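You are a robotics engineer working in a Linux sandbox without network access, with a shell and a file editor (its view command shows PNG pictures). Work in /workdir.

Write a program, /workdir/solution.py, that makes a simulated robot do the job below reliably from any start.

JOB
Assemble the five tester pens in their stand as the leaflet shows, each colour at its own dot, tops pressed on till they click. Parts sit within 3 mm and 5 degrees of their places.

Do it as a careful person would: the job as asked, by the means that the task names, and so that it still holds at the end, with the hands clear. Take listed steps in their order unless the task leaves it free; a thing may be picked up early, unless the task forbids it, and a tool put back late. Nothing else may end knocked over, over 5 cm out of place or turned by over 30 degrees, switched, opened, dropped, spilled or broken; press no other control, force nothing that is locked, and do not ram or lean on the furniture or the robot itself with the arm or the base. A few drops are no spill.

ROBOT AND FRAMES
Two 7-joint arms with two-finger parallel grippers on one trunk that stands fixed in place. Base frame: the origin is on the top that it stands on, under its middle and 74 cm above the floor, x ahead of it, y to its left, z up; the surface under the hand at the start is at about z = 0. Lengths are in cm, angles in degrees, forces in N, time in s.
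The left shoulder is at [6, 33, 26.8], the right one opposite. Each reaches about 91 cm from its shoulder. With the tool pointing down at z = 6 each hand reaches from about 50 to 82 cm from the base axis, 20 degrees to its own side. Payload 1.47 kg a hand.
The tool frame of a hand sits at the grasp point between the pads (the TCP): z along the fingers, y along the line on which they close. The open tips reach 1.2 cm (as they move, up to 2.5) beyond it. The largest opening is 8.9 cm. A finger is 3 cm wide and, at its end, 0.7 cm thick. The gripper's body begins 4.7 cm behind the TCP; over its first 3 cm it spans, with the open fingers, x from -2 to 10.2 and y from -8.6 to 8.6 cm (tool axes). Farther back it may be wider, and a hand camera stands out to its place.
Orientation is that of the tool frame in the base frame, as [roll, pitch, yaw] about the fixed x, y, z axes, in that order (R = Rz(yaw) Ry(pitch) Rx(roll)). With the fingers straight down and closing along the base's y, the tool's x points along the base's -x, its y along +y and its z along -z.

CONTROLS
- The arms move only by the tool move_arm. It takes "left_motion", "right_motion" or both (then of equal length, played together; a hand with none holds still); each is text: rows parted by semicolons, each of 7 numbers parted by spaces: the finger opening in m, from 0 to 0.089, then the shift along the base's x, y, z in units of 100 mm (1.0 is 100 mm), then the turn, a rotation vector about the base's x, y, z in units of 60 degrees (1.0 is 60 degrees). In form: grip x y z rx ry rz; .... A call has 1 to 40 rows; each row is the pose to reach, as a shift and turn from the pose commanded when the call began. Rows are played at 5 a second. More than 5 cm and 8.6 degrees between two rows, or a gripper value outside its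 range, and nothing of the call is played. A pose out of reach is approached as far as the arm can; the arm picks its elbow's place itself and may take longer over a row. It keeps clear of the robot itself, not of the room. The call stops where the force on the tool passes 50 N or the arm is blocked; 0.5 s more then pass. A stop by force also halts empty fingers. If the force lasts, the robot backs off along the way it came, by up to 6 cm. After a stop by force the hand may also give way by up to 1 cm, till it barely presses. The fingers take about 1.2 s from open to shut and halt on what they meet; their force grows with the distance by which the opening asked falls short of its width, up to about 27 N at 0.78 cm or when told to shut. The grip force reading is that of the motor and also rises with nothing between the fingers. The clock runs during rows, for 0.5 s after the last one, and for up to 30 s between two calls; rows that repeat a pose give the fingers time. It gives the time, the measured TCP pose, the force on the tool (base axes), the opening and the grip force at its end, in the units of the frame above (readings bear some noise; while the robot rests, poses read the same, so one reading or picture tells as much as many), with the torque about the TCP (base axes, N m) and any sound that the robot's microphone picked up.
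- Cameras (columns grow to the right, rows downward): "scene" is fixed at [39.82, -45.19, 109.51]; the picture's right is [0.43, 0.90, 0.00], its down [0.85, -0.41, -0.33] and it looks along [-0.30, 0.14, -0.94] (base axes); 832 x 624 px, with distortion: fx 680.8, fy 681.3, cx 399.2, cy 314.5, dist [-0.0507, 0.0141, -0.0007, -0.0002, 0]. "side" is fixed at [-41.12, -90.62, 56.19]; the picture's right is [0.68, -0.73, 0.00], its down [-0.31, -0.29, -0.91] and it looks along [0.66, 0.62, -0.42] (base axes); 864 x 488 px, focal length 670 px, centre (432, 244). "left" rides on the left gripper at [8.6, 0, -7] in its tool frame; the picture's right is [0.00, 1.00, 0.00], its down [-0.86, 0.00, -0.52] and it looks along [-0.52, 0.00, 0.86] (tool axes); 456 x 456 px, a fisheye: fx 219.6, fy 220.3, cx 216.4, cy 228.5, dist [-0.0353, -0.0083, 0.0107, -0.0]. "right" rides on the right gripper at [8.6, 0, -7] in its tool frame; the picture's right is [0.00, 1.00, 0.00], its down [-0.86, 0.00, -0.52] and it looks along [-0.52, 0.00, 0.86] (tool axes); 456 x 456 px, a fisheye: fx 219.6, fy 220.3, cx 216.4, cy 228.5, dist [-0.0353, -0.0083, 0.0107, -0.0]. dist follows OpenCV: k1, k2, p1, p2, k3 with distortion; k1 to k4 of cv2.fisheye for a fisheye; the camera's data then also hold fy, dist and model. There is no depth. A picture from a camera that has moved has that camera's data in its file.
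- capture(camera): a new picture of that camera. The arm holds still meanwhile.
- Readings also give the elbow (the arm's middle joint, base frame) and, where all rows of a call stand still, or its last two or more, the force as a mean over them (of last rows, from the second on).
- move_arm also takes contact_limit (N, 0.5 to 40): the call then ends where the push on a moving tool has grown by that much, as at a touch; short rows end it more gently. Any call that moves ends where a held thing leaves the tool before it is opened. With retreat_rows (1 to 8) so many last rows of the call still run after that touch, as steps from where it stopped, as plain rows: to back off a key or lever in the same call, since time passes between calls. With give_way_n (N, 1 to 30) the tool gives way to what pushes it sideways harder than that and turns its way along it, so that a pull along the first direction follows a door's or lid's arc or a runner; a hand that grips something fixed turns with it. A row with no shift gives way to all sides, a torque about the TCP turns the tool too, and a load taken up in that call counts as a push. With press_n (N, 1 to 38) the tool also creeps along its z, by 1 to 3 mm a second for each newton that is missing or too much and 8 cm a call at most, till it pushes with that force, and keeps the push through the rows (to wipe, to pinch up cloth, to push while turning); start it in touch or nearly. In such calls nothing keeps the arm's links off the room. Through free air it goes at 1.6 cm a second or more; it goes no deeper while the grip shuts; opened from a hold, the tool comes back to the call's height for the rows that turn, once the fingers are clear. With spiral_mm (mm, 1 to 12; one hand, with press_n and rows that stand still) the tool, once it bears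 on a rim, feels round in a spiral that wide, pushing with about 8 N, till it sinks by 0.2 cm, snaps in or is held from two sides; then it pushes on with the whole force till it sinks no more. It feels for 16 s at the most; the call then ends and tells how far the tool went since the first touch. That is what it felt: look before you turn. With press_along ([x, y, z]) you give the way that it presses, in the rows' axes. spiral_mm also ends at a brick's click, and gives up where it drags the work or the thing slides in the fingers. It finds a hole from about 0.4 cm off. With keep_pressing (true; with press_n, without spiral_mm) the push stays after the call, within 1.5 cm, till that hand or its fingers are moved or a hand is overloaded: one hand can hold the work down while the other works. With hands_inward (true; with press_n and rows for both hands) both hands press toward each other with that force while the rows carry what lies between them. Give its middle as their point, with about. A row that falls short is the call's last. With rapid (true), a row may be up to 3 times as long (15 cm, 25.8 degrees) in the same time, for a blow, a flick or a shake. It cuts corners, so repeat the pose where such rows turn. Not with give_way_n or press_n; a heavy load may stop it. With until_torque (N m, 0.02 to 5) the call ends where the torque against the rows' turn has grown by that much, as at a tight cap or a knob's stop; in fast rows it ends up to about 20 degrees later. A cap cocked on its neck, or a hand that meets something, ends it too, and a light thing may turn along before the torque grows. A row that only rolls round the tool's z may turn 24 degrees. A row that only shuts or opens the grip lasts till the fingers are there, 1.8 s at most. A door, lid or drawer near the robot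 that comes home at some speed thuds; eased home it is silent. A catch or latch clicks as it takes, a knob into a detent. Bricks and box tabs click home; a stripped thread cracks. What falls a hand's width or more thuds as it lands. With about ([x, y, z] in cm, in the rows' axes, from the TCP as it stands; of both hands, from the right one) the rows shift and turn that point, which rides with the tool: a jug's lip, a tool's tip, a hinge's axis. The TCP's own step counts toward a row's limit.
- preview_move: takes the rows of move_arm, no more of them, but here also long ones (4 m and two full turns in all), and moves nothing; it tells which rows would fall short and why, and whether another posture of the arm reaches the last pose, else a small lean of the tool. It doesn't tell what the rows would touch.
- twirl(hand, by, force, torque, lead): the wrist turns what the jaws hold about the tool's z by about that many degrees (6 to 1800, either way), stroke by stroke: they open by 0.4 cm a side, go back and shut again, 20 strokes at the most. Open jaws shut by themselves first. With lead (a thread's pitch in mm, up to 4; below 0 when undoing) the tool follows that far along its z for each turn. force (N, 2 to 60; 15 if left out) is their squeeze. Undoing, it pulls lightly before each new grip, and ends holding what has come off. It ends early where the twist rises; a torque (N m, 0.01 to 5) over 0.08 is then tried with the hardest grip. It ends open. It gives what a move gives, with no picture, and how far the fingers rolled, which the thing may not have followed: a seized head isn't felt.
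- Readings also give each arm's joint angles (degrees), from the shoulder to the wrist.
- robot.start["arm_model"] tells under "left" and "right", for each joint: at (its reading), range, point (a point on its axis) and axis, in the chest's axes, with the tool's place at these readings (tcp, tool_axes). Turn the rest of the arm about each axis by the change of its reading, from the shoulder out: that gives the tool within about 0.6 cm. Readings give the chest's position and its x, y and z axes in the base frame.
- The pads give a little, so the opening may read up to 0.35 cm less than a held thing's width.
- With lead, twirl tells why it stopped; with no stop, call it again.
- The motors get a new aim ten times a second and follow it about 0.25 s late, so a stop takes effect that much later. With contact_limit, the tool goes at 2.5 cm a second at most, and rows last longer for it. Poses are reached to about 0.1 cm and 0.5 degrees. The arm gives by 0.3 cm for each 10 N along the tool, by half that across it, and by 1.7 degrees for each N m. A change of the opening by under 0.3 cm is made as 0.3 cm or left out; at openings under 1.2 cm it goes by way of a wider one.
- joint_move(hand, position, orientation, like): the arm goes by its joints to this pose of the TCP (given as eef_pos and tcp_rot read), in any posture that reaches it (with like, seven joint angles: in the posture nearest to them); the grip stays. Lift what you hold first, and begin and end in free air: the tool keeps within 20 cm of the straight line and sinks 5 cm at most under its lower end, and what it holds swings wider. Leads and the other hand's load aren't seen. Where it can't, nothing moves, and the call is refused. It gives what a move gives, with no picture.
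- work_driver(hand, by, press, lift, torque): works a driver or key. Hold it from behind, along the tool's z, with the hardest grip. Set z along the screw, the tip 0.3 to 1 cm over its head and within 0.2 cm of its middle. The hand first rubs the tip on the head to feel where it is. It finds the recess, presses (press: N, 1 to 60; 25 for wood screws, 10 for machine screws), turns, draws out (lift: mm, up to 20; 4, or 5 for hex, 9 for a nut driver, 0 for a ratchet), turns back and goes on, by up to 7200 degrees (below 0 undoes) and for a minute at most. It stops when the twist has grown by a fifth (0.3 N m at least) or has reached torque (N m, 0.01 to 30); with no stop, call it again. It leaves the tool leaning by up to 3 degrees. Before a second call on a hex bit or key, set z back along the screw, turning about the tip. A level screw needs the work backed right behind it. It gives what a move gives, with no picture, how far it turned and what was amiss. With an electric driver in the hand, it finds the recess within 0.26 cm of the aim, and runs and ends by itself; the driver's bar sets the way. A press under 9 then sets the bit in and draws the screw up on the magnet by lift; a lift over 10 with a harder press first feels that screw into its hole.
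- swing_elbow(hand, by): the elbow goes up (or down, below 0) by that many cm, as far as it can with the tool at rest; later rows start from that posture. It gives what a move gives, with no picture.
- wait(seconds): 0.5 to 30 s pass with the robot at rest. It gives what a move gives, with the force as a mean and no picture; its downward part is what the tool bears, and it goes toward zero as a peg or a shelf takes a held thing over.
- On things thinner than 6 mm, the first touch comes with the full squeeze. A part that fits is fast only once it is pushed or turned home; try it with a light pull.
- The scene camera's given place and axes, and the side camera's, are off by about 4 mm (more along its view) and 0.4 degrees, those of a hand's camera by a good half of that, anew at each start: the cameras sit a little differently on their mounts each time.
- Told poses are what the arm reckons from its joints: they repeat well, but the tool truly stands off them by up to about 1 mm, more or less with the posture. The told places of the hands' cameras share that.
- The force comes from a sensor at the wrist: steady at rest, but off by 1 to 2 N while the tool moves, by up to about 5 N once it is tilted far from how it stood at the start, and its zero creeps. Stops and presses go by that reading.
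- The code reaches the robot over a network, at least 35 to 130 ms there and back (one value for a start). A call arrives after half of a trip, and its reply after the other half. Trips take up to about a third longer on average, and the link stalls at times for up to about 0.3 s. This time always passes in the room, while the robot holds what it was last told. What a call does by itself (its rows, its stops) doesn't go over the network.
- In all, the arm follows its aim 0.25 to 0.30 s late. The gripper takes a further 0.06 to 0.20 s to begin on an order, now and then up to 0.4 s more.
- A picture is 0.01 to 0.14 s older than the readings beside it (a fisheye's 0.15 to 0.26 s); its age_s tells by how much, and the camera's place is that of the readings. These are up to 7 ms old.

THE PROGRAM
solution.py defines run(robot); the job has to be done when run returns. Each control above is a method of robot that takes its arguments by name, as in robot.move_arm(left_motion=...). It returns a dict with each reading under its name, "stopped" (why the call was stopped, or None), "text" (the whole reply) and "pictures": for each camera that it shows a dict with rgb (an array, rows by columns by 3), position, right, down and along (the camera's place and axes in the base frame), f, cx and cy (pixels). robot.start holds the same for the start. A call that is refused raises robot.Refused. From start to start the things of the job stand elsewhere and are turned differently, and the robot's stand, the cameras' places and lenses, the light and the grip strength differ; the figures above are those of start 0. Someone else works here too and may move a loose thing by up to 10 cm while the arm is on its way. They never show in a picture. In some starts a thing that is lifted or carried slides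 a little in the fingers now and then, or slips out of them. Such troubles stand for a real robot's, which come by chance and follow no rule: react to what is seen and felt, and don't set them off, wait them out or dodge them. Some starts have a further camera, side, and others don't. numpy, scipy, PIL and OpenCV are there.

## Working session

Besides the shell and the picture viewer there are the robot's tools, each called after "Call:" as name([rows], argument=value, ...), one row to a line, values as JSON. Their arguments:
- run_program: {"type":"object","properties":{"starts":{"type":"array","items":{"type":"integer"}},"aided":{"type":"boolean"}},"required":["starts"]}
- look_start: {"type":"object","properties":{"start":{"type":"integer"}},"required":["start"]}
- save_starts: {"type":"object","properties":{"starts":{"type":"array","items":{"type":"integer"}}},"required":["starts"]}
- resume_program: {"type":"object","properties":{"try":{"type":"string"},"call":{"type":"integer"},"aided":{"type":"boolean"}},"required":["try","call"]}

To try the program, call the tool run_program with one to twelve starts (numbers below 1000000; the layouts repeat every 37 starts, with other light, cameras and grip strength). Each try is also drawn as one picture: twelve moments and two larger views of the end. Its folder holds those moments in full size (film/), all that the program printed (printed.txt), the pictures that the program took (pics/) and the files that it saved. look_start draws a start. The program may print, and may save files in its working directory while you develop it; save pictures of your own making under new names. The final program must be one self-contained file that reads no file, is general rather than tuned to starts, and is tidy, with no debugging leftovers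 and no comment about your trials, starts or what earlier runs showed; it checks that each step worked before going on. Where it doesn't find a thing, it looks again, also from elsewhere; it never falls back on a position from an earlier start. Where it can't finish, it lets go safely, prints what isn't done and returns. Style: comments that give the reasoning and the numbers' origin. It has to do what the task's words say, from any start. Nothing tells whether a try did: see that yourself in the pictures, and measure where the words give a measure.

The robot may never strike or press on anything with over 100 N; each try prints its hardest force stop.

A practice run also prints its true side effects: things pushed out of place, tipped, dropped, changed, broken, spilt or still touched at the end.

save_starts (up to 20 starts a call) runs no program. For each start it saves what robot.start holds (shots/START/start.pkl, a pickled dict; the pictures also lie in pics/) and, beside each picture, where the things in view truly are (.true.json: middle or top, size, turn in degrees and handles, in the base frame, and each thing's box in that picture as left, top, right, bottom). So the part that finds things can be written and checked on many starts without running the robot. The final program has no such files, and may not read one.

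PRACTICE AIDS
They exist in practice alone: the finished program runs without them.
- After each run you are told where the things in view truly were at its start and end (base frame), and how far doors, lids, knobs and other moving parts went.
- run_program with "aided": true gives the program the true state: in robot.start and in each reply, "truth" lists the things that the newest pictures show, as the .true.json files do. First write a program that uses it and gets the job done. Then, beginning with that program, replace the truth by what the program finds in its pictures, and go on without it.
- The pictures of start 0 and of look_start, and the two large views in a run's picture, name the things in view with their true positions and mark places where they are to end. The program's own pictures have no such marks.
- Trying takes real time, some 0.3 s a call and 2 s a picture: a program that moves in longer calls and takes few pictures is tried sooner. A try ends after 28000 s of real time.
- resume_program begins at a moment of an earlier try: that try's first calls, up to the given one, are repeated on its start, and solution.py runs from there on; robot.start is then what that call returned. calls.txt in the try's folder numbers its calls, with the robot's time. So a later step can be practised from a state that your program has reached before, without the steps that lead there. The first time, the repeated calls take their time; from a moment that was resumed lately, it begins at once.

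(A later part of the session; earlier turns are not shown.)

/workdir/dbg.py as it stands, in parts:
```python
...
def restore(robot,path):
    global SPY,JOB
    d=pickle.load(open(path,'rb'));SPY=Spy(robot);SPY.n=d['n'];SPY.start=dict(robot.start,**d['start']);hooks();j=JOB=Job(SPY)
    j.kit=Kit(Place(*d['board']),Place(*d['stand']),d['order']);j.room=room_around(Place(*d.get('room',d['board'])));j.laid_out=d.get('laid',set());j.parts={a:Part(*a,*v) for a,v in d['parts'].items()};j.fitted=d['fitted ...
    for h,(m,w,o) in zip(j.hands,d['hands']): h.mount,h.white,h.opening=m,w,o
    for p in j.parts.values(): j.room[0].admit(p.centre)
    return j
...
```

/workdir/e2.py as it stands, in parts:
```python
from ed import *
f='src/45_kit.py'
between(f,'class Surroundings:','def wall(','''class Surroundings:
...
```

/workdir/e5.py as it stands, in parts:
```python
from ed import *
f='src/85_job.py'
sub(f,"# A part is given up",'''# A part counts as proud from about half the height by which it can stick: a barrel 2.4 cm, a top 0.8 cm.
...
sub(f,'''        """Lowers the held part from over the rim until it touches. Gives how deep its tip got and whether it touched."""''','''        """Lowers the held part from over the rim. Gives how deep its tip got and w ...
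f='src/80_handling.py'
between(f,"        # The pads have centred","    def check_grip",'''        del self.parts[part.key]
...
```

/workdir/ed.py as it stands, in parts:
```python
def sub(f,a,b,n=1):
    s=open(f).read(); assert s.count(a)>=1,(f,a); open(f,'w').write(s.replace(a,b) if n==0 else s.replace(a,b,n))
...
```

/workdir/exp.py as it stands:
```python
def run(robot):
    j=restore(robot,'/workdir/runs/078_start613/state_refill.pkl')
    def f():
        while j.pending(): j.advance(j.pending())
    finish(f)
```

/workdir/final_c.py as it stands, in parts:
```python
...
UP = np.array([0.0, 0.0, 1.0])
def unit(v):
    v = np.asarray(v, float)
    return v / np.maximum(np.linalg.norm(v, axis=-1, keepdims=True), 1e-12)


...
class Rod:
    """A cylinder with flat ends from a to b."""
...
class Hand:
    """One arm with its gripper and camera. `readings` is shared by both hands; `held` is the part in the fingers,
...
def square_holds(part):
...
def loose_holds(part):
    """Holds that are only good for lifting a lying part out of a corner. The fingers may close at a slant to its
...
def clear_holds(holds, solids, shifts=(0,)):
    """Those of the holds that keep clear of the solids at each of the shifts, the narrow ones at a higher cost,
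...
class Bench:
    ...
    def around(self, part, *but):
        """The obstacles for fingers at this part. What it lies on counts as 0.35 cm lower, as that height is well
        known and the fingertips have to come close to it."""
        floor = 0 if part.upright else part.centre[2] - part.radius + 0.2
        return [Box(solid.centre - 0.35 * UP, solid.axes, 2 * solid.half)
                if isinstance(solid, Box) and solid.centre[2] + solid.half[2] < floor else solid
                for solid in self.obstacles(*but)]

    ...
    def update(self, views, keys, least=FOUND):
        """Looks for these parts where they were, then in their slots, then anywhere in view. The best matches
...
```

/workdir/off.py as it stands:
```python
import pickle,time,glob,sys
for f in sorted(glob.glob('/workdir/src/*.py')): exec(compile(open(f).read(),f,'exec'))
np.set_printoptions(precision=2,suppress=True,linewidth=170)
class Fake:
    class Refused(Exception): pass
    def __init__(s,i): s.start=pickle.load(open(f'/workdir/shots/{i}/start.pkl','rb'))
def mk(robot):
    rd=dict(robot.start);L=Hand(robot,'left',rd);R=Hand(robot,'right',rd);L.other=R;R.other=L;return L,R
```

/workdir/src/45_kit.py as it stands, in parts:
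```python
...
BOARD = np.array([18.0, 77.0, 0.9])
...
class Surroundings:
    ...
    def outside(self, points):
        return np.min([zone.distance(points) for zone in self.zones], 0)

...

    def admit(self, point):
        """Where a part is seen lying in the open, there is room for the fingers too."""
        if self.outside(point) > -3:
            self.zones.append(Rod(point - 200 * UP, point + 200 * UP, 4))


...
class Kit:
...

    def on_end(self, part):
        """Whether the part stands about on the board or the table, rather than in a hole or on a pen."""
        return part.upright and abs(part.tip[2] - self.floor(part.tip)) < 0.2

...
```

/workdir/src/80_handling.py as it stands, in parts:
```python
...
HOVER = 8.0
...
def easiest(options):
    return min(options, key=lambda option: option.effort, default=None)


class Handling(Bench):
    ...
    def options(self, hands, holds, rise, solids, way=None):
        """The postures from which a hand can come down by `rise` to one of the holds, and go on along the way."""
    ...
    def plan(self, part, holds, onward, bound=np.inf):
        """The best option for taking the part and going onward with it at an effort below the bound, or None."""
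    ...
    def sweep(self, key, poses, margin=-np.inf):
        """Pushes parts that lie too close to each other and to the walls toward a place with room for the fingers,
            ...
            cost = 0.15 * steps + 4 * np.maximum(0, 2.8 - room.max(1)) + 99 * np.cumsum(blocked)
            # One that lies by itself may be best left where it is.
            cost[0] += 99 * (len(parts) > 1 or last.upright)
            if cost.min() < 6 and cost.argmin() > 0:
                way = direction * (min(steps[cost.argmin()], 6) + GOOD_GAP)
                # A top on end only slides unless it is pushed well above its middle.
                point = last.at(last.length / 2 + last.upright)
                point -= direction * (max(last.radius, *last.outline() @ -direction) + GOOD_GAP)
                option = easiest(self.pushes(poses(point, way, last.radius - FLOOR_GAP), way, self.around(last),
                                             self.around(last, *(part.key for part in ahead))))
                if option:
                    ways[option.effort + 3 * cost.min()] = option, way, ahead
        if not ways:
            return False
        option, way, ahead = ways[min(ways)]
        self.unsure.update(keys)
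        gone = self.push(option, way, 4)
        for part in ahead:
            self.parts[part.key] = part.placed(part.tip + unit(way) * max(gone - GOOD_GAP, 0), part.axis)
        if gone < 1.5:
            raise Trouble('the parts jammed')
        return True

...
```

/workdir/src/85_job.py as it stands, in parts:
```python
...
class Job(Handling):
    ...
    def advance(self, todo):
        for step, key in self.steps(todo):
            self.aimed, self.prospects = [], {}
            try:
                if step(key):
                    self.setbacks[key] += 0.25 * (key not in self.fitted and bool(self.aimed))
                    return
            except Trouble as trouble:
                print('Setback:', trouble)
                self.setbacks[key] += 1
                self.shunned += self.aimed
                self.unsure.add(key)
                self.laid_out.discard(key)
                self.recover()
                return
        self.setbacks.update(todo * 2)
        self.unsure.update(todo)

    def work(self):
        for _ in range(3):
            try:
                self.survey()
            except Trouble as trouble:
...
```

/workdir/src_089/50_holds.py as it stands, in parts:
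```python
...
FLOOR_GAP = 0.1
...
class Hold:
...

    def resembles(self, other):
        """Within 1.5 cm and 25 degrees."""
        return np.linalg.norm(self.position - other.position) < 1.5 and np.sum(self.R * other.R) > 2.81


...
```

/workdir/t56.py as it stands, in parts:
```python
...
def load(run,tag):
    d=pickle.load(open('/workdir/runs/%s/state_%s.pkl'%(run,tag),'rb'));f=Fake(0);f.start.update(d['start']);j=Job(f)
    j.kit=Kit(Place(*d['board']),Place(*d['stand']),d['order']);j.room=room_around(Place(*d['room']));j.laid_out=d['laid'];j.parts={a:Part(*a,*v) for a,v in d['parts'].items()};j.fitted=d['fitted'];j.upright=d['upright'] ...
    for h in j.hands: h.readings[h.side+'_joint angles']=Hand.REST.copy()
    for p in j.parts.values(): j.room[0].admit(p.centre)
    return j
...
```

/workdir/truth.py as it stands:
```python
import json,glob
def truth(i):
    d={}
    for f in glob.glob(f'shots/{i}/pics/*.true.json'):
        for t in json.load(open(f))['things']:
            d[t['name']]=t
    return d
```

View /workdir/runs/090_start661/film.png

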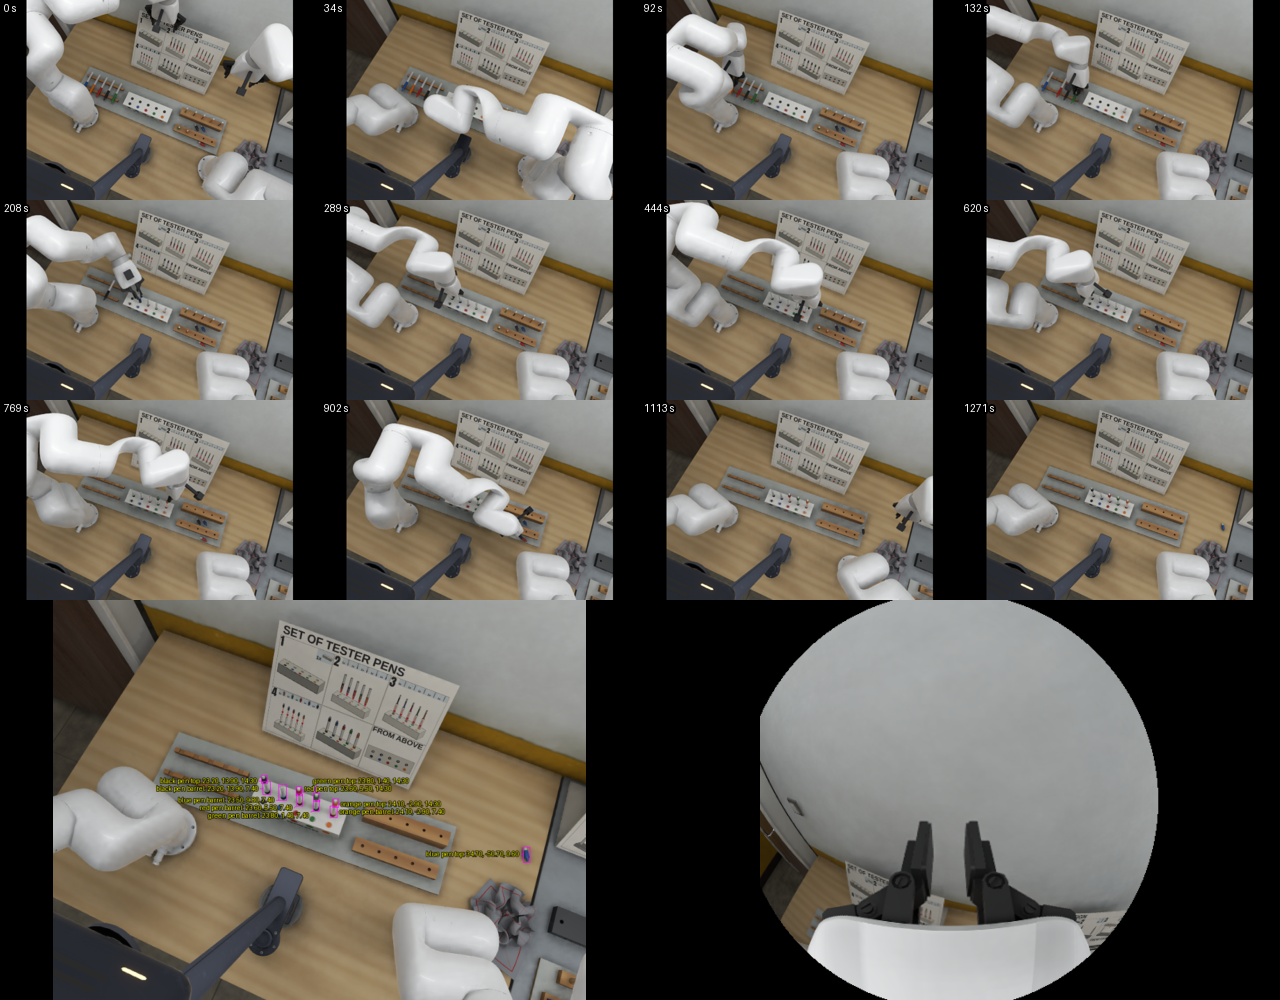

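```bash
cd /workdir && ls runs/090_start661/state_* | tail -12; cat src/20_body.py src/30_motion.py
```

```text
runs/090_start661/state_635.pkl
runs/090_start661/state_639.pkl
runs/090_start661/state_673.pkl
runs/090_start661/state_689.pkl
runs/090_start661/state_692.pkl
runs/090_start661/state_720.pkl
runs/090_start661/state_734.pkl
runs/090_start661/state_746.pkl
runs/090_start661/state_757.pkl
runs/090_start661/state_barrel.pkl
runs/090_start661/state_refill.pkl
runs/090_start661/state_top.pkl
# ---------------------------------------------------------------- the robot's body

# Balls that cover the right arm, fitted to its outline in the cameras; the left arm is its mirror image.
# Each row: link, place from the shoulder with all joints at zero, radius.
ARM_BALLS = np.array([
    (0, 0, 0, -24, 5.5), (0, 0, 0, -18, 4.8), (0, 0, 0, -12, 5.0),
    (1, 0, 0, -6, 5.2), (1, 0, -2.5, 0, 5.5), (1, 0, 3, 0, 5.5),
    (2, 0, 7.5, 0, 5.2), (2, 0, 7.5, 6, 4.8), (2, 0, 3.5, 12, 5.2), (2, 0, -2, 12, 5.2), (2, 0, 0, 17, 5.0),
    (3, 0, 0, 22, 5.0), (3, 5.25, 2.5, 29.3, 5.0), (3, 5.25, -2.5, 29.3, 5.0),
    (4, 5.25, -7, 29.3, 4.6), (4, 2, -7.5, 34, 4.2), (4, -2.5, -7, 38, 4.5), (4, -2.5, 0, 38, 4.8),
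    (4, -2.5, 0, 44, 4.6),
    (5, -2.5, 0, 49, 4.6), (5, -2.5, -4, 54, 3.6), (5, -2.5, -7, 58.5, 3.2), (5, -2.5, -6.5, 63.55, 4.2),
    (6, -2.5, -1, 63.55, 4.4), (6, -2.5, 4, 63.55, 4.4), (6, -10.1, 0, 61, 4.5), (6, -10.1, 0, 67, 4.3),
    (7, -10.1, 0, 72, 4.2)])
# The gripper's housing, its connector box, and the camera on its bracket (tool frame: x, y, z, radius).
PALM_BALLS = np.array([
    (0, 0, -6.7, 2.3), (0, 3.2, -6.7, 2.3), (0, -3.2, -6.7, 2.3), (0, 2.3, -10, 3.4), (0, -2.3, -10, 3.4),
    (0, 0, -13.5, 4.3), (-4.2, 1, -10, 2.3), (-4.2, -1, -10, 2.3), (6, 0, -11.3, 1.3), (9.3, 0, -8.2, 2.6)])
# One finger: x, distance outward from its pad, z from its tip, radius. It is 0.7 cm thick at the tip and
# 1.35 cm from 1.2 cm back. Bare points let the corners come within a millimetre of the work.
FINGER_POINTS = np.array(
    [(x, out, z, 0) for x in np.linspace(-1.5, 1.5, 7) for z, thick in ((0, 0.7), (-0.6, 0.85)) for out in (0, thick)]
    + [(x, out, z, 0) for x in np.linspace(-1.5, 1.5, 5) for out in (0, 1.35) for z in (-1.2, -2.1, -3.0, -3.9)])
KNUCKLE_BALLS = np.array([(0.5, 0.9, -5.0, 1.05), (-0.5, 0.9, -5.0, 1.05), (0, 2.6, -5.6, 1.2), (0, 3.9, -6.8, 1.4)])
FINGER_BALLS = np.array([(x, 0.55, z, 0.95) for x in (-0.8, 0.8) for z in (-0.7, -2.1, -3.5)])
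# The camera mast between the arms, measured in the pictures: its foot (with the 0.7 cm that the robot keeps off it),
# its bracket, its pole and its head.
MAST = [Rod([0, 0, -20], [0, 0, 9], 5.7), Box([-0.5, 0, 10], np.eye(3), [16, 5.6, 2]),
        Rod([0, 0, 10], [-20, 0, 75], 2.5), Box([-14, 0, 78], np.eye(3), [16, 24, 14])]
# The room that the robot itself keeps free of its grippers around each arm's foot (from preview_move).
FEET = [Rod([6, y, -20], [6, y, top], radius) for y in (-33, 33) for top, radius in ((9.5, 8.0), (25, 7.2))]
CAMERA_PLACE, WIDEST = np.array([8.6, 0.0, -7.0]), 8.9


def finger_reach(opening):
    """How far the tips stand beyond the TCP: they swing on 5.5 cm links, from 2.5 cm to 1.2 cm when open."""
    return np.sqrt(5.5 ** 2 - (opening / 2 - 0.9) ** 2) - 3.0


def both_fingers(shape, opening):
    """The points of both fingers in the tool frame, for one opening or for each of several."""
    one = shape + np.stack(np.broadcast_arrays(0, opening / 2, finger_reach(opening), 0), -1)[..., None, :]
    return np.concatenate([one, one * [1, -1, 1, 1]], -2)


def hand_balls(opening):
    return np.vstack([PALM_BALLS, both_fingers(np.vstack([KNUCKLE_BALLS, FINGER_BALLS]), opening)])


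def placed(points, positions, orientations):
    """Points of the tool frame in the base frame, for each of several tool poses."""
    return points[..., :3] @ np.swapaxes(orientations, -1, -2) + positions[..., None, :]


class Arm:
    """Kinematics of one arm, for many postures at once (rows of seven joint angles)."""

    def __init__(self, model, chest):
        R, t, points, axes = np.eye(3), np.zeros(3), [], []
        for axis, point, at in zip(model['axis'], model['point'], model['at']):
            points.append(R @ point + t)
            axes.append(R @ unit(axis))
            back = turn(axis, -at)
            R, t = R @ back, t + R @ (point - back @ point)
        self.points, self.axes = np.array(points) + chest, np.array(axes)
        self.tcp = R @ model['tcp'] + t + chest
        self.tool = Rotation.from_matrix(R @ np.transpose(model['tool_axes'])).as_matrix()
        self.low, self.high = np.transpose(model['range'])
        self.cross = np.array([np.cross(np.eye(3), axis) for axis in self.axes])
        self.mirror = np.sign(self.axes[0, 2])
        self.link = ARM_BALLS[:, 0].astype(int)
        self.balls = self.points[0] + ARM_BALLS[:, 1:4] * [1, self.mirror, 1]

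    def frames(self, q):
        q = np.radians(np.atleast_2d(q))[..., None, None]
        steps = np.eye(3) + np.sin(q) * self.cross + (1 - np.cos(q)) * (self.cross @ self.cross)
        R, t = np.empty((len(q), 8, 3, 3)), np.zeros((len(q), 8, 3))
        R[:, 0] = np.eye(3)
        for i, point in enumerate(self.points):
            R[:, i + 1] = R[:, i] @ steps[:, i]
            t[:, i + 1] = t[:, i] + R[:, i] @ point - R[:, i + 1] @ point
        return R, t

    def pose(self, q):
        R, t = self.frames(q)
        return R[:, 7] @ self.tcp + t[:, 7], R[:, 7] @ self.tool

    def jacobian(self, q):
        """Also the pose. A radian of turn is weighed as 20 cm, the length of the hand."""
        R, t = self.frames(q)
        position = R[:, 7] @ self.tcp + t[:, 7]
        axes = np.einsum('nkij,kj->nki', R[:, :7], self.axes)
        points = np.einsum('nkij,kj->nki', R[:, :7], self.points) + t[:, :7]
        J = np.concatenate([np.cross(axes, position[:, None] - points), 20 * axes], 2)
        return J, position, R[:, 7] @ self.tool

    def solve(self, positions, orientations, q, steps=30):
        """Damped least squares from the postures q. Gives the postures and which of them reach their pose."""
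        q = np.array(np.atleast_2d(q), float)
        for _ in range(steps):
            J, position, R = self.jacobian(q)
            twist = Rotation.from_matrix(orientations @ np.swapaxes(R, 1, 2)).as_rotvec()
            error = np.hstack([positions - position, 20 * twist])
            if np.abs(error).max() < 0.01:
                break
            step = np.degrees(J @ np.linalg.solve(np.swapaxes(J, 1, 2) @ J + np.eye(6), error[..., None]))[..., 0]
            step *= np.minimum(1, 25 / np.maximum(np.abs(step).max(1), 1e-9))[:, None]
            q = np.clip(q + step, self.low, self.high)
        return q, np.linalg.norm(error, axis=1) < 0.06

    def slack(self, q):
        """Degrees left to the nearest joint limit."""
        return np.minimum(q - self.low, self.high - q).min(-1)

    def agility(self, q):
        """The least speed of the tool per joint speed (cm a radian); it goes to zero at a singular posture."""
        J = self.jacobian(q)[0]
        return np.sqrt(np.maximum(np.linalg.eigvalsh(np.swapaxes(J, 1, 2) @ J)[:, 0], 0))

    def body(self, q, on_tool):
        """Centres and radii of the arm's balls, followed by those that ride on the tool."""
        R, t = self.frames(q)
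        arm = np.einsum('nkij,kj->nki', R[:, self.link], self.balls) + t[:, self.link]
        tool = placed(on_tool, R[:, 7] @ self.tcp + t[:, 7], R[:, 7] @ self.tool)
        return np.concatenate([arm, tool], 1), np.concatenate([ARM_BALLS[:, 4], on_tool[:, 3]])

    def own_gap(self, centres, radii):
        """The least gap between links of this arm that can fold against each other, beyond what the robot itself
        insists on: 0.7 cm at the hand and 2.2 cm at the forearm."""
        link = np.concatenate([self.link, np.full(len(radii) - len(self.link), 8)])
        i, j = np.nonzero((link[:, None] <= 2) & (link >= 5) | (link[:, None] <= 4) & (link == 8))
        least = radii[i] + radii[j] + np.where(link[j] == 8, 0.7, 2.2)
        return (np.linalg.norm(centres[:, i] - centres[:, j], axis=-1) - least).min(-1)
# ---------------------------------------------------------------- moving

class Trouble(Exception):
    """A step did not work out; the caller may look again and retry."""


class Balls:
    def __init__(self, centres, radii):
        self.centres, self.radii = centres, radii

    def distance(self, points):
        squared = (np.einsum('...i,...i', points, points)[..., None] - 2 * points @ self.centres.T
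                   + np.einsum('ki,ki->k', self.centres, self.centres))
        return (np.sqrt(np.maximum(squared, 0)) - self.radii).min(-1)


def apart(a, b):
    """How far postures differ, in degrees weighed by how much of the arm each joint moves."""
    return np.linalg.norm((a - b) * [1.5, 1.5, 1, 1.2, 0.6, 0.6, 0.4], axis=-1)


def passable(a, b, fit):
    return fit(np.linspace(a, b, int(apart(a, b) / 2) + 3)[1:-1]).all()


def join_postures(start, goal, fit, random):
    """A chain of postures with only fit ones between them, or None. Two trees grow from the ends in turn, toward
    each other and toward chance postures ever farther from the straight way."""
    trees = [[start]], [[goal]]
    for growth in range(160):
        tree, other = trees[growth % 2], trees[1 - growth % 2]
        noise = random.normal(0, min(15 + 2 * growth, 90), (12, 7)) * random.uniform(0.2, 1, (12, 1))
        chance = start + random.uniform(-0.3, 1.3, (12, 1)).clip(0, 1) * (goal - start) + noise
        aims = np.vstack([chain[-1] for chain in other[-6:]] + [chance])
        tips = np.array([chain[-1] for chain in tree])
        nearest = apart(aims[:, None], tips).argmin(1)
        shares = np.minimum(np.arange(2, 50, 2) / (apart(aims, tips[nearest])[:, None] + 1e-9), 1)
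        ways = tips[nearest, None] + shares[..., None] * (aims - tips[nearest])[:, None]
        clear = np.cumprod(fit(ways.reshape(-1, 7)).reshape(shares.shape), 1).sum(1)
        for k, met in enumerate(other[-6:]):
            if clear[k] == shares.shape[1] and shares[k, -1] == 1:
                return (tree[nearest[k]] + met[::-1])[::1 - growth % 2 * 2]
        tree += [tree[nearest[k]] + [ways[k, clear[k] - 2]] for k in np.nonzero(clear > 2)[0][::-1]]
    return None


def shortened(chain, fit, random):
    """Cuts the chain's corners wherever that is clear, and then leaves out the postures that aren't needed."""
    for _ in range(40):
        i, j = np.sort(random.integers(1, len(chain), 2))
        a, b = (chain[k] + random.random() * (chain[k - 1] - chain[k]) for k in (i, j))
        if i < j and passable(a, b, fit):
            chain = chain[:i] + [a, b] + chain[j:]
    kept = [0]
    while kept[-1] < len(chain) - 1:
        kept.append(next(k for k in range(len(chain) - 1, 0, -1)
                         if k == kept[-1] + 1 or passable(chain[kept[-1]], chain[k], fit)))
    return [chain[k] for k in kept]


class Hand:
    """One arm with its gripper and camera. `readings` is shared by both hands; `held` is the part in the fingers,
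    in the tool frame."""

    # Resting posture: drawn back over its own foot with the hand 65 cm up, above the other arm's work.
    REST = np.array([15.0, -45.0, 0.0, 105.0, 0.0, 40.0, 0.0])

    def __init__(self, robot, side, readings):
        self.robot, self.side, self.readings = robot, side, readings
        self.arm = Arm(robot.start['arm_model'][side], np.array(robot.start['chest position']))
        self.opening = min(readings[side + '_width'], WIDEST)
        self.held, self.grip, self.other = None, 0, None
        self.mount, self.white = np.zeros(6), np.ones(3)
        self.random, self.heard = np.random.default_rng(0), ''

    position = property(lambda self: np.array(self.readings[self.side + '_eef_pos']))
    R = property(lambda self: Rotation.from_euler('xyz', self.readings[self.side + '_tcp_rot'], True).as_matrix())
    q = property(lambda self: np.array(self.readings[self.side + '_joint angles']))
    width = property(lambda self: self.readings[self.side + '_width'])
    parked = property(lambda self: np.abs(self.q - self.REST).max() < 12)
    load = property(lambda self: self.held.in_room(self.position, self.R))

    def shape(self):
        """Balls that cover the gripper and what it carries."""
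        return np.vstack([hand_balls(max(self.opening, self.width))] + ([self.held.balls()] if self.held else []))

    def as_solid(self, q):
        centres, radii = self.arm.body(q, hand_balls(self.opening))
        return Balls(centres[0], radii)

    def gaps(self, q, on_tool, solids, other_q=None):
        """The least gap to the things around, the mast, the other arm and itself, for each posture. The robot
        halts some way off its own body, so those gaps count as less."""
        centres, radii = self.arm.body(q, on_tool)
        other = self.other.as_solid(self.other.q if other_q is None else other_q)
        free = np.count_nonzero(self.arm.link <= 1)
        around, body = (clearance(these, centres[:, free:], radii[free:]) for these in (solids, MAST + [other]))
        return np.min([around, body - 1.5, self.arm.own_gap(centres, radii)], 0)

    def shift(self, shift, twist=np.zeros(3), step=2.5, rest=1, **options):
        """Goes straight by `shift` in rows of `step` cm (6 degrees at most) and stands for `rest` rows."""
        count = int(np.clip(np.ceil(max(np.linalg.norm(shift) / step, np.linalg.norm(twist) / 6)), 1, 40 - rest))
        shares = np.minimum(np.arange(1, count + rest + 1) / count, 1)
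        rows = '; '.join(' '.join('%.5f' % v for v in [self.opening / 100, *(shift * s / 10), *(twist * s / 60)])
                         for s in shares)
        try:
            reply = self.robot.move_arm(**{self.side + '_motion': rows}, **options)
        except self.robot.Refused as refusal:
            raise Trouble('a move was refused: %s' % refusal)
        self.readings.update(reply)
        self.heard += ' '.join(line for line in reply['text'].splitlines() if line.startswith('heard'))
        return reply

    def reach(self, position, R, **options):
        """A straight move through free air, which has to arrive."""
        twist = Rotation.from_matrix(R @ self.R.T).as_rotvec(degrees=True)
        reply = self.shift(position - self.position, twist * (np.linalg.norm(twist) > 0.3), **options)
        if reply['stopped'] or np.linalg.norm(self.position - position) > 0.5 or angle_between(self.R, R) > 2.5:
            raise Trouble('the %s hand was stopped short' % self.side)

    def aim(self, point, target):
        """Brings a point of the tool frame to the target. Joint friction leaves each move about 0.05 cm off,
        so smaller errors are not worth a further move."""
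        for _ in range(3):
            error = target - self.position - self.R @ point
            if np.linalg.norm(error[:2]) < 0.06 and abs(error[2]) < 0.15:
                break
            self.shift(error * (1 if np.linalg.norm(error) > 0.2 else 0.8), step=1.5)

    def set_opening(self, opening):
        if abs(opening - self.opening) > 0.05:
            self.opening = opening
            self.shift(np.zeros(3), rest=3)

    def look(self):
        """A picture is up to 0.26 s old, so the arm first has to stand still."""
        self.robot.wait(seconds=0.5)
        picture = self.robot.capture(camera=self.side)['pictures'][self.side]
        return View(picture, gripper_outline(self.position, self.R, self.width), self.mount, self.white)

    def route(self, goal, solids, detour):
        """Postures from here to the goal whose straight joint moves keep 2.2 cm clear, or less near an end that is
        itself closer. They go round singular postures, where the robot refuses joint moves, and straighten the wrist
        only high above everything, as the robot may then swing into another posture than the one asked."""
        ends, shape = np.array([self.q, goal]), self.shape()
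        gaps, agility = self.gaps(ends, shape, solids) - 0.3, min(3.5, 0.85 * self.arm.agility(ends).min())
        bend = min(18, 0.85 * np.abs(ends[:, 5]).min())

        def fit(q):
            need, (x, _, z) = np.minimum(2.2, (gaps + 0.02 * apart(q[:, None], ends)).min(1)), self.arm.pose(q)[0].T
            return ((self.gaps(q, shape, solids) > need) & (self.arm.agility(q) > agility) & (self.arm.slack(q) > -0.5)
                    & (x > -15) & ((z > 32) | (np.abs(q[:, 5]) > bend)))

        if not detour and passable(*ends, fit):
            return list(ends)
        chain = join_postures(*ends, fit, self.random)
        if chain is None:
            raise Trouble('no free way for the %s arm' % self.side)
        return chain if detour else shortened(chain, fit, self.random)

    def travel(self, goal, solids):
        """Moves by the joints along a planned route, in legs so short that the arm takes them straight.
        Where a leg is refused or ends in another posture, a new route with shorter legs is planned from there."""
        for attempt, longest in enumerate((45, 25, 15, 15, 45)):
            nodes = self.route(goal, solids, detour=attempt > 1)
            legs = [a + share * (b - a) for a, b in zip(nodes, nodes[1:]) for share in np.linspace(
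                0, 1, 1 + int(np.ceil(np.abs((b - a) * [1, 1, 1, 1, 0.8, 0.8, 0.5]).max() / longest - 0.01)))[1:]]
            if all(self.joint_step(q) for q in legs):
                return
        raise Trouble('the %s arm did not arrive' % self.side)

    def joint_step(self, q):
        position, R = (v[0] for v in self.arm.pose(q))
        try:
            reply = self.robot.joint_move(hand=self.side, position=position.tolist(), like=q.tolist(),
                                          orientation=Rotation.from_matrix(R).as_euler('xyz', True).tolist())
        except self.robot.Refused:
            return False
        self.readings.update(reply)
        if reply['stopped']:
            raise Trouble('the %s arm was stopped on its way' % self.side)
        return np.abs(self.q - q).max() < 20

    def postures(self, stations, R, on_tool, solids, seeds):
        """Postures for several tool poses, each to be taken through its stations (poses x stations x 3).

        Gives for each pose and seed the posture at the first station and a cost (inf where it won't do).
        Room to the joint limits matters: near one the controller throws the elbow about to get further.
        A wrist bent backward is slow to get into and out of.
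        """
        arm, count = self.arm, len(R)
        stations, R = np.repeat(stations, seeds, 0), np.repeat(R, seeds, 0)
        wrist = stations[:, -1] - 25 * R[:, :, 2] - arm.points[0]
        toward = arm.mirror * np.degrees(np.arctan2(wrist[:, 1], wrist[:, 0]))
        q = self.random.normal([0, -10, 0, 125, 0, 60, 0], [30, 20, 0, 15, 60, 35, 110], (len(R), 7))
        q[:, 2] = -q[:, 0]
        q[:, 0] += toward
        q[::seeds] = self.q
        q, cost = np.clip(q, arm.low + 10, arm.high - 10), np.zeros(len(R))
        live = np.arange(len(R))
        for k in range(stations.shape[1] - 1, -1, -1):
            last = k == stations.shape[1] - 1
            found, reached = arm.solve(stations[live, k], R[live], q[live], 30 if last else 8)
            good = reached & (arm.slack(found) > 4) & (last | (np.abs(found - q[live]).max(1) < 35))
            live, found = live[good], found[good]
            if not len(live):
                break
            gap, agility = self.gaps(found, on_tool, solids, self.REST), arm.agility(found)
            strain = (np.maximum(0, 1 - arm.slack(found) / 25) ** 2 * 3 + np.maximum(0, 1 - gap / 5) ** 2 * 3
                      + np.maximum(0, 1 - agility / 8) ** 2 * 3 + np.maximum(0, np.abs(found[:, 1]) - 60) / 60
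                      + 0.7 * (found[:, 5] < 0))
            q[live], cost[live] = found, np.maximum(cost[live], strain)
            live = live[(gap > 0.8) & (agility > 3)]
            if not len(live):
                break
        result = np.full(len(R), np.inf)
        result[live] = cost[live]
        return q.reshape(count, seeds, 7), result.reshape(count, seeds)
```

```bash
cd /workdir && cat t14.py | head -80; cat res.sh; cat build.sh
```

```text
from tw import *
def mkjob(i,flip=1):
    Sx,Sy,fix,parts=world(i)
    job=Job(Fake(i));job.kit=kit=Kit(Place([Sx+1,Sy,.9],0),Place([Sx,Sy,5.9],0),list(COLOURS));job.room=room_around(kit.board);job.board_home=kit.board.origin
    for h in job.hands: h.readings[h.side+'_joint angles']=Hand.REST.copy()
    job.hands[1].readings['right_joint angles']=Hand.REST+[0,20,0,0,0,0,0]
    for c in COLOURS:
        for k in ('barrel','refill'): job.parts[k,c]=kit.fitted(k,c);job.fitted.add((k,c))
        p=parts['top',c]
        job.parts['top',c]=p if p.upright else kit.lying('top',c,p.centre,bearing(p.axis*flip))
    return job
WAY=[0]
def dry(job):
    log=[]
    def push(option,way,force):
        WAY[0]=way
        log.append('%s %.0f,%.0f c%.1f'%(option.hand.side[0],*way[:2],option.cost));return np.linalg.norm(way)
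    job.push=push;return log
if __name__=='__main__':
  for i in [int(a) for a in sys.argv[2:]] or range(int(sys.argv[1]),37,2):
    job=mkjob(i);out=[];t=time.time();log=dry(job);job.upright=set(COLOURS)
    def mk(f,tag):
        def g(k,bound):
            p=job.parts[k]
            r=(tag=='S' or not p.upright) and (job.prospects.clear() or job.plan(p,f(p),job.on_to_stand if tag=='S' else job.on_to_spot,bound))
            if r:
                if not p.upright and (tag=='L' or k not in job.laid_out): out.append('%s:%s%s%s%.1f/%.0f'%(k[1][:3],tag,'e' if r.hold.width>3 else '','<' if r.hand.side=='left' else '',r.hold.cost,r.effort))
                if tag=='S': job.parts[k]=job.kit.fitted(*k);job.fitted.add(k)
                else: job.laid_out.add(k);e=job.placing(r.hand,r.hold.held,r.hold.R,r.hold.width);job.parts[k]=e.hold.part;out[-1]+='>%.0f'%e.cost
            return bool(r)
        return g
    job.fit,job.move_out=mk(square_holds,'S'),mk(loose_holds,'L')
    for n in range(20):
        job.confirmed=set(job.fitted);todo=job.pending();job.unsure=set()
        if not todo: break
        for step,k in job.steps(todo):
            m=len(log)
            if step(k): break
        else: break
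        if len(log)>m:
            out.append('[%s %s %s]'%('SLIDE' if job.doubtful else 'sweep',k[1][:3],log[-1]))
        if job.doubtful:
            job.doubtful=False;d=WAY[0]*(1-.6/np.linalg.norm(WAY[0]));B=job.kit.board;piv=B.at(np.array([0,48,0]));d=d*.88
            a=np.degrees(d[0]/74);T=turn(UP,a);d=d*[0,1,0]
            mv=lambda p:piv+T@(p-piv)+d
            job.kit.board=Place(mv(B.origin),B.yaw+a);job.kit.stand=Place(mv(job.kit.stand.origin),job.kit.stand.yaw+a)
            job.parts={b:p.placed(mv(p.tip),p.axis) if p.upright else job.kit.lying(*b,mv(p.centre),bearing(T@p.axis)) for b,p in job.parts.items()}
    print(i,*out,'STUCK' if todo else '',*[k[1] for k in todo],'%.0fs'%(time.time()-t),flush=True)
#!/bin/bash
# res.sh run tag : build a program that resumes from a dumped state
cat > exp.py <<P
def run(robot):
    j=restore(robot,'/workdir/runs/$1/state_$2.pkl')
    def f():
        while j.pending(): j.advance(j.pending())
    finish(f)
P
./build.sh dbg.py exp.py
python3 -c "import pickle;print(pickle.load(open('/workdir/runs/$1/state_$2.pkl','rb'))['n'])"
#!/bin/bash
# usage: build.sh [extra files...]
cd /workdir
python3 - "$@" <<'P'
import glob,sys
parts=[open(f).read().strip('\n') for f in sorted(glob.glob('src/*.py'))+sys.argv[1:]]
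open('solution.py','w').write('\n\n\n'.join(parts)+'\n')
P
```

```bash
cd /workdir && cat tw.py | head -60; cat > t140.py <<'P'
from tw import *
import pickle
exec(open('dbg.py').read().split('def finish')[0])
class R0(Fake): pass
d=pickle.load(open(sys.argv[1],'rb'))
f=Fake(32); f.start=dict(f.start,**d['start'])
hooks=lambda:None
j=restore(f,sys.argv[1])
for h in j.hands: h.readings[h.side+'_joint angles']=Hand.REST.copy()
j.hands[1].readings['right_joint angles']=Hand.REST+[0,20,0,0,0,0,0]
p=j.parts['top','blue'];print(p.centre,p.axis,j.kit.board.origin,j.kit.board.yaw, d['room'])
print('outside',j.room[0].outside(p.centre), [ (type(z).__name__) for z in j.room[0].zones])
for name,hs in (('sq',square_holds(p)),('loose',loose_holds(p))):
    sol=j.around(p,p.key)
    c=clear_holds(hs,sol);print(name,len(hs),len(c),[round(h.cost,1) for h in c[:5]])
    c2=clear_holds(hs,sol[1:]);print(' without surroundings',len(c2))
    print(' options',len(j.options(j.hands,c[:24],HOVER,sol)),len(j.options(j.hands,c2[:24],HOVER,sol[1:])))
P
python3 t140.py runs/090_start661/state_734.pkl
```

```text
# truth-based world for offline tests
from off import *
from truth import truth
def world(i):
    t=truth(i)
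    bl=[v for k,v in t.items() if 'barrel' in k];rf=[v for k,v in t.items() if 'refill' in k]
    Sx=np.median([v['centre'][0] for v in bl])-1.1 if bl else np.median([v['centre'][0] for v in rf])-4.7
    off={'blue':34.5,'orange':30.3,'red':26.1,'black':21.9,'green':17.7}
    Sy=np.median([v['centre'][1]-off[v['name'].split()[0]] for v in bl])
    I=np.eye(3)
    fix=dict(table=Box([0,0,-5],I,[400,400,10]),board=Box([Sx+.2,Sy,0.45],I,[15.5,75,0.9]),stand=Box([Sx,Sy,3.4],I,[7,23,5]),
      block=Box([Sx+4.7,Sy-26,3.15],I,[3.6,21,4.5]),rack=Box([Sx-3.2,Sy-26,1.7],I,[3.5,20.8,1.6]),
      rail1=Box([Sx+1.1-3.2,Sy+26.1,1.75],I,[1.2,21,1.7]),rail2=Box([Sx+1.1+3.2,Sy+26.1,1.75],I,[1.2,21,1.7]))
    parts={}
    for k,v in t.items():
        w=k.split()
        if 'barrel' in k: parts['barrel',w[0]]=Part('barrel',w[0],np.array(v['centre'])-[5.9,0,0],[1,0,0])
        elif 'refill' in k: parts['refill',w[1]]=Part('refill',w[1],np.array(v['centre'])-[0,0,5.25],[0,0,1])
        elif 'pen top' in k:
            a=UP if v['tilt']<20 else heading(v['yaw']+90)
            parts['top',w[0]]=Part('top',w[0],np.array(v['centre'])-1.8*a,a)
    return Sx,Sy,fix,parts
[ 34.74 -50.7    0.67] [0.9  0.43 0.  ] [23.85  5.59  0.92] 2.864672811944579 (array([21.81,  5.49,  0.92]), np.float64(-0.009144918932677196))
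outside -4.0 ['Rod', 'Rod', 'Box', 'Rod']
sq 8 0 []
 without surroundings 7
 options 0 119
loose 16320 72 [np.float64(3.5), np.float64(3.5), np.float64(3.9), np.float64(3.9), np.float64(3.9)]
 without surroundings 16320
 options 0 85
```

```bash
cd /workdir && cat > t141.py <<'P'
from tw import *
import pickle
exec(open('dbg.py').read().split('def finish')[0])
d=pickle.load(open(sys.argv[1],'rb'))
f=Fake(32); f.start=dict(f.start,**d['start'])
hooks=lambda:None
for r in (4,5,6,7,8,10):
    j=restore(f,sys.argv[1])
    for h in j.hands: h.readings[h.side+'_joint angles']=Hand.REST.copy()
    j.hands[1].readings['right_joint angles']=Hand.REST+[0,20,0,0,0,0,0]
    p=j.parts['top','blue']
    j.room[0].zones.append(Rod(p.centre-200*UP,p.centre+200*UP,r))
    a=j.plan(p,square_holds(p),j.on_to_stand,30);b=j.plan(p,loose_holds(p),j.on_to_spot,30)
    print(r,a and (round(a.effort,1),a.hold.style),b and (round(b.effort,1),b.hold.style))
P
python3 t141.py runs/090_start661/state_734.pkl
cat > t142.py <<'P'
from tw import *
import pickle
exec(open('dbg.py').read().split('def finish')[0])
d=pickle.load(open(sys.argv[1],'rb'))
f=Fake(32); f.start=dict(f.start,**d['start'])
hooks=lambda:None
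j=restore(f,sys.argv[1])
for h in j.hands: h.readings[h.side+'_joint angles']=Hand.REST.copy()
j.hands[0].readings['left_joint angles']=Hand.REST+[0,20,0,0,0,0,0]
B=j.kit.board
for k,p in j.parts.items():
    if k not in j.fitted: print(k,(p.centre-B.origin)@B.axes,p.axis@B.axes)
old=j.pushes
def pushes(holds,way,solids,staying):
    o=old(holds,way,solids,staying)
    best={}
    for x in o:
        s=x.hold.style[:2]+(x.hand.side[0],);best[s]=min(best.get(s,99),round(float(x.effort),1))
    print(way,best);return o
j.pushes=pushes
j.push=lambda o,w,f:(print('PUSH',o.hold.style,w),3)[1]
j.sweep(('top','blue'),pad_pushes,1.2)
P
for n in 610 616 629; do python3 t142.py runs/090_start661/state_$n.pkl; done
```

```text
4 None None
5 None (np.float64(3.6), (np.int64(0), np.float64(-18.0)))
6 None (np.float64(2.9), (np.int64(0), np.float64(-18.0)))
7 None (np.float64(2.3), (np.int64(0), np.float64(-18.0)))
8 None (np.float64(2.0), (np.int64(0), np.float64(-18.0)))
10 (np.float64(7.2), (30, 2.5, -1)) (np.float64(1.2), (np.int64(6), np.float64(-0.1)))
('top', 'blue') [  0.11 -34.4    0.65] [0.62 0.79 0.  ]
('top', 'black') [ -0.52 -31.52   0.65] [0.72 0.7  0.  ]
[-0.12  2.4   0.  ] {(8.5, 0, 'l'): 2.4, (8.5, 14, 'l'): 3.8, (8.5, 0, 'r'): 6.7, (8.5, 14, 'r'): 7.3, (5.0, 24, 'r'): 7.1}
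[ 0.24 -4.89  0.  ] {}
[-0.12  2.4   0.  ] {}
[ 0.24 -4.89  0.  ] {(8.5, 0, 'l'): 3.2, (8.5, 14, 'l'): 2.8, (5.0, 24, 'l'): 3.2, (5.0, 24, 'r'): 5.9, (8.5, 14, 'r'): 6.8, (8.5, 0, 'r'): 11.2}
PUSH (8.5, 14, -90, np.float64(-10.0)) [ 0.24 -4.89  0.  ]
('top', 'blue') [  0.46 -31.7    0.65] [0.72 0.69 0.  ]
('top', 'black') [ -0.69 -30.6    0.65] [0.98 0.18 0.  ]
[-0.12  2.4   0.  ] {(8.5, 0, 'l'): 2.5, (5.5, 0, 'l'): 2.3, (8.5, 14, 'l'): 3.3, (8.5, 0, 'r'): 6.8, (5.5, 0, 'r'): 6.8, (8.5, 14, 'r'): 7.9, (5.0, 24, 'r'): 9.9}
[ 0.32 -6.39  0.  ] {}
[-0.12  2.4   0.  ] {}
[ 0.32 -6.39  0.  ] {(5.5, 0, 'l'): 3.1, (8.5, 14, 'l'): 2.9, (5.0, 24, 'l'): 3.3, (5.0, 24, 'r'): 6.9, (8.5, 0, 'r'): 6.8, (8.5, 14, 'r'): 7.0, (5.5, 0, 'r'): 11.8}
PUSH (8.5, 14, -90, np.float64(-10.0)) [ 0.32 -6.39  0.  ]
('top', 'blue') [  0.83 -37.38   0.65] [0.51 0.86 0.  ]
('top', 'black') [ -0.72 -36.34   0.65] [0.97 0.23 0.  ]
[6.39 0.32 0.  ] {}
[-0.12  2.4   0.  ] {(8.5, 0, 'l'): 3.8, (5.5, 0, 'l'): 3.8, (8.5, 14, 'r'): 7.7, (5.0, 24, 'r'): 6.9, (8.5, 0, 'r'): 9.1, (5.5, 0, 'r'): 8.7}
[ 0.12 -2.4   0.  ] {}
[-0.12  2.4   0.  ] {}
[ 0.12 -2.4   0.  ] {(8.5, 14, 'l'): 3.3, (5.0, 24, 'l'): 3.3, (5.5, 0, 'l'): 6.5, (5.5, 0, 'r'): 6.8, (8.5, 14, 'r'): 6.8, (5.0, 24, 'r'): 7.0, (8.5, 0, 'r'): 11.1}
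PUSH (8.5, 14, -90, np.float64(-10.0)) [ 0.12 -2.4   0.  ]
```

```bash
cd /workdir && cp -r src src_090 && cat > p1.py <<'P'
from ed import *
sub('src/45_kit.py','''    def admit(self, point):
        """Where a part is seen lying in the open, there is room for the fingers too."""
        if self.outside(point) > -3:
            self.zones.append(Rod(point - 200 * UP, point + 200 * UP, 4))
''','''    def admit(self, point, radius=4):
        """Where a part is seen lying in the open, there is room for the fingers too."""
        if self.outside(point) > 1 - radius:
            self.zones.append(Rod(point - 200 * UP, point + 200 * UP, radius))
''')
sub('src/45_kit.py','''    def on_end(self, part):''','''    def past_ends(self, point):
        return abs((point - self.board.origin) @ self.board.axes[:, 1]) > BOARD[1] / 2

    def on_end(self, part):''')
sub('src/50_holds.py','''    def resembles(self, other):''','''    def fences(self, way):
        """Whether a finger goes ahead of what is pushed along the way, no higher than the one that pushes."""
        return self.opening > 4 and self.R[2, 1] * (self.R[:, 1] @ way) < 0.01

    def resembles(self, other):''')
sub('src/80_handling.py','''                option = easiest(self.pushes(poses(point, way, last.radius - FLOOR_GAP), way, self.around(last),
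                                             self.around(last, *(part.key for part in ahead))))
                if option:
                    ways[option.effort + 3 * cost.min()] = option, way, ahead
        if not ways:
            return False
        option, way, ahead = ways[min(ways)]
        self.unsure.update(keys)
''','''                options = self.pushes(poses(point, way, last.radius - FLOOR_GAP), way, self.around(last),
                                      self.around(last, *(part.key for part in ahead)))
                if options:
                    ways[easiest(options).effort + 3 * cost.min()] = options, way, ahead
        if not ways:
            return False
        options, way, ahead = ways[min(ways)]
        # What drops off the board's end rolls on over the table, unless there is a finger in its way.
        drops = any(self.kit.past_ends(part.centre + way + 1.5 * unit(way)) for part in ahead)
        option = easiest([option for option in options if drops and option.hold.fences(way)] or options)
        self.unsure.update(keys)
''')
sub('src/85_job.py','''        self.setbacks.update(todo * 2)
        self.unsure.update(todo)
''','''        self.setbacks.update(todo * 2)
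        self.unsure.update(todo)
        # Past the board's ends the leaflet is far off, so the whole hand may come low there if nothing else will do.
        for part in filter(None, map(self.parts.get, todo)):
            if self.kit.past_ends(part.centre):
                self.room[0].admit(part.centre, 7)
''')
P
python3 p1.py && ./build.sh && for n in 610 616 629; do python3 t142.py runs/090_start661/state_$n.pkl | grep PUSH; done; ./res.sh 090_start661 720
```

```text
PUSH (8.5, 0, -90, np.float64(-10.0)) [ 0.24 -4.89  0.  ]
PUSH (5.5, 0, -90, np.float64(-10.0)) [ 0.32 -6.39  0.  ]
PUSH (5.5, 0, 90, np.float64(-0.1)) [ 0.12 -2.4   0.  ]
720
```

Call:
resume_program(try="090_start661", call=720, aided=true)

```text
start 661: the program ran to its end; ended at 1391 s after 120 calls; force stops 0; side effects: none; picture: runs/091_start661/film.png
truly, at the start (base frame, cm): black pen barrel middle [21.9, 27.4, 2.7], turned -90.0 degrees; bare black refill middle [25.5, -16.3, 6.6], turned -90.0 degrees; blue pen barrel middle [21.9, 40.0, 2.7], turned -90.0 degrees; bare blue refill middle [25.5, -28.8, 6.6], turned -90.0 degrees; red pen barrel middle [21.9, 31.6, 2.7], turned -90.0 degrees; bare red refill middle [25.5, -20.4, 6.6], turned -90.0 degrees; green pen barrel middle [21.9, 23.2, 2.7], turned -90.0 degrees; bare green refill middle [25.5, -12.1, 6.6], turned -90.0 degrees; orange pen barrel middle [21.9, 35.8, 2.7], turned -90.0 degrees; bare orange refill middle [25.5, -24.6, 6.6], turned -90.0 degrees; black pen top middle [21.5, -20.1, 1.5], turned -45.0 degrees; blue pen top middle [22.2, -23.1, 1.5], turned -38.0 degrees; red pen top middle [15.0, -25.0, 1.5], turned -15.0 degrees; green pen top middle [17.6, -12.1, 3.5], turned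 -90.0 degrees; orange pen top middle [17.6, -16.3, 3.5], turned -90.0 degrees; tester pen leaflet middle [49.4, 2.8, 13.3], turned -91.0 degrees
truly, at the end (base frame, cm): black pen barrel middle [23.2, 13.9, 7.4], turned 116.0 degrees; bare black refill middle [23.2, 13.9, 6.9], turned -75.0 degrees; blue pen barrel middle [23.4, 9.8, 7.4], turned 116.0 degrees; bare blue refill middle [23.4, 9.8, 6.9], turned -75.0 degrees; red pen barrel middle [23.6, 5.5, 7.4], turned 114.0 degrees; bare red refill middle [23.6, 5.5, 6.9], turned -77.0 degrees; green pen barrel middle [23.8, 1.4, 7.4], turned 115.0 degrees; bare green refill middle [23.8, 1.5, 6.9], turned -84.0 degrees; orange pen barrel middle [24.1, -2.9, 7.4], turned 115.0 degrees; bare orange refill middle [24.1, -2.9, 6.9], turned -87.0 degrees; black pen top middle [23.2, 13.9, 14.3], turned 4.0 degrees; blue pen top middle [23.4, 9.8, 14.3], turned -171.0 degrees; red pen top middle [23.6, 5.5, 14.3], turned 115.0 degrees; green pen top middle [23.8, 1.4, 14.3], turned -85.0 degrees; orange pen top middle [24.1, -2.9, 14.3], turned -75.0 degrees
  #759 other posture [-10. -68. -10. 115. 117.  11. -44.] [-36. -64. -11. 119. 117.  32. -27.]
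  #769 other posture [-41. -57.  19. 137. 125.   4. -22.] [ 11. -51.  -2. 146.  65. -37.  18.]
END missing [] n 840 cpu 39
```

```bash
cd /workdir && ./res.sh 090_start661 599; grep -c push runs/090_*/printed.txt; grep -h "push" runs/090_start6{25,29,34,36,46,48,59}/printed.txt | head -40
```

```text
599
runs/090_start625/printed.txt:6
runs/090_start629/printed.txt:5
runs/090_start634/printed.txt:4
runs/090_start636/printed.txt:2
runs/090_start646/printed.txt:8
runs/090_start648/printed.txt:3
runs/090_start659/printed.txt:5
runs/090_start661/printed.txt:4
#627 push r [  5.  24. -90. -32.] [ 4.6  -0.01] f 15 c3.1 gone 4.4
#777 push r [  8.5   0.   90.  -25. ] [ 0.35 -6.39] f 4 c4.4 gone 6.4
#827 push r [  8.5   0.   90.  -10. ] [ 0.35 -6.39] f 4 c3.1 gone 5.2
#844 push r [  5.5   0.  -90.    0.1] [ 0.24 -4.39] f 4 c3.4 gone 4.4
#858 push r [  5.5   0.  -90.  -18. ] [ 0.13 -2.4 ] f 4 c2.7 gone 2.4
#961 push r [  5.  24. -90. -25.] [2.94 0.16] f 15 c4.7 gone 2.7
#472 push r [  5.  24. -90. -40.] [ 4.6 -0. ] f 15 c4.1 gone 4.4
#620 push r [ 5.5  0.  90.  -0.1] [ 0.33 -5.89] f 4 c2.9 gone 5.9
#700 push r [  5.5   0.   90.  -10. ] [ 0.36 -6.39] f 4 c4.0 gone 6.4
#712 push r [ 8.5  0.  90.  -0.1] [ 0.36 -6.39] f 4 c4.4 gone 6.4
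#725 push r [  8.5   0.  -90.  -10. ] [ 0.19 -3.39] f 4 c4.0 gone 3.4
#504 push r [  5.  24. -90. -40.] [4.6  0.01] f 15 c3.5 gone 4.4
#628 push r [  5.5   0.  -90.  -25. ] [-0.35  6.39] f 4 c4.5 gone 6.4
#678 push r [ 5.5  0.  90.  -0.1] [-5.89 -0.33] f 4 c5.8 gone 5.9
#722 push r [  8.5   0.   90.  -18. ] [ 0.35 -6.39] f 4 c3.0 gone 6.4
#599 push l [ 5.  24.  90.  -0.1] [ 0.16 -3.4 ] f 4 c3.0 gone 3.4
#731 push l [ 5. 24. 90. 18.] [ 0.3  -6.39] f 4 c6.3 gone 6.4
#493 push r [  5.  24. -90. -40.] [ 4.6 -0. ] f 15 c4.4 gone 4.4
#669 push l [ 8.5 14.  90.  18. ] [ 0.34 -6.39] f 4 c6.3 gone 6.4
#684 push l [ 5. 24. 90. 18.] [ 0.34 -6.39] f 4 c6.1 gone 6.4
#709 push r [  8.5   0.   90.  -25. ] [ 0.34 -6.39] f 4 c3.7 gone 6.4
#731 push r [  8.5  14.   90.  -10. ] [ 0.34 -6.39] f 4 c4.3 gone 6.4
#746 push r [  5.5   0.   90.  -10. ] [ 0.29 -5.39] f 4 c2.4 gone 5.4
#811 push r [  8.5   0.   90.  -18. ] [ 0.26 -4.89] f 4 c3.0 gone 5.0
  #886 push_home top green
#498 push r [  5.  24. -90. -40.] [4.6 0. ] f 15 c4.1 gone 4.4
#599 push r [  5.5   0.   90.  -25. ] [ 0.15 -2.9 ] f 4 c4.0 gone 2.9
#644 push r [  8.5   0.   90.  -32. ] [ 0.34 -6.39] f 4 c5.3 gone 6.4
#462 push r [  5.  24. -90. -32.] [4.6  0.01] f 15 c3.8 gone 4.4
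#587 push r [  5.5   0.  -90.  -25. ] [-0.35  6.39] f 4 c4.7 gone 6.4
#602 push l [  5.5   0.  -90.   10. ] [-0.19  3.39] f 4 c4.0 gone 3.3
#689 push r [ 8.5  0.  90.  -0.1] [ 0.35 -6.39] f 4 c3.4 gone 6.4
#745 push r [  5.5   0.  -90.  -10. ] [ 0.33 -5.89] f 4 c4.3 gone 5.9
```

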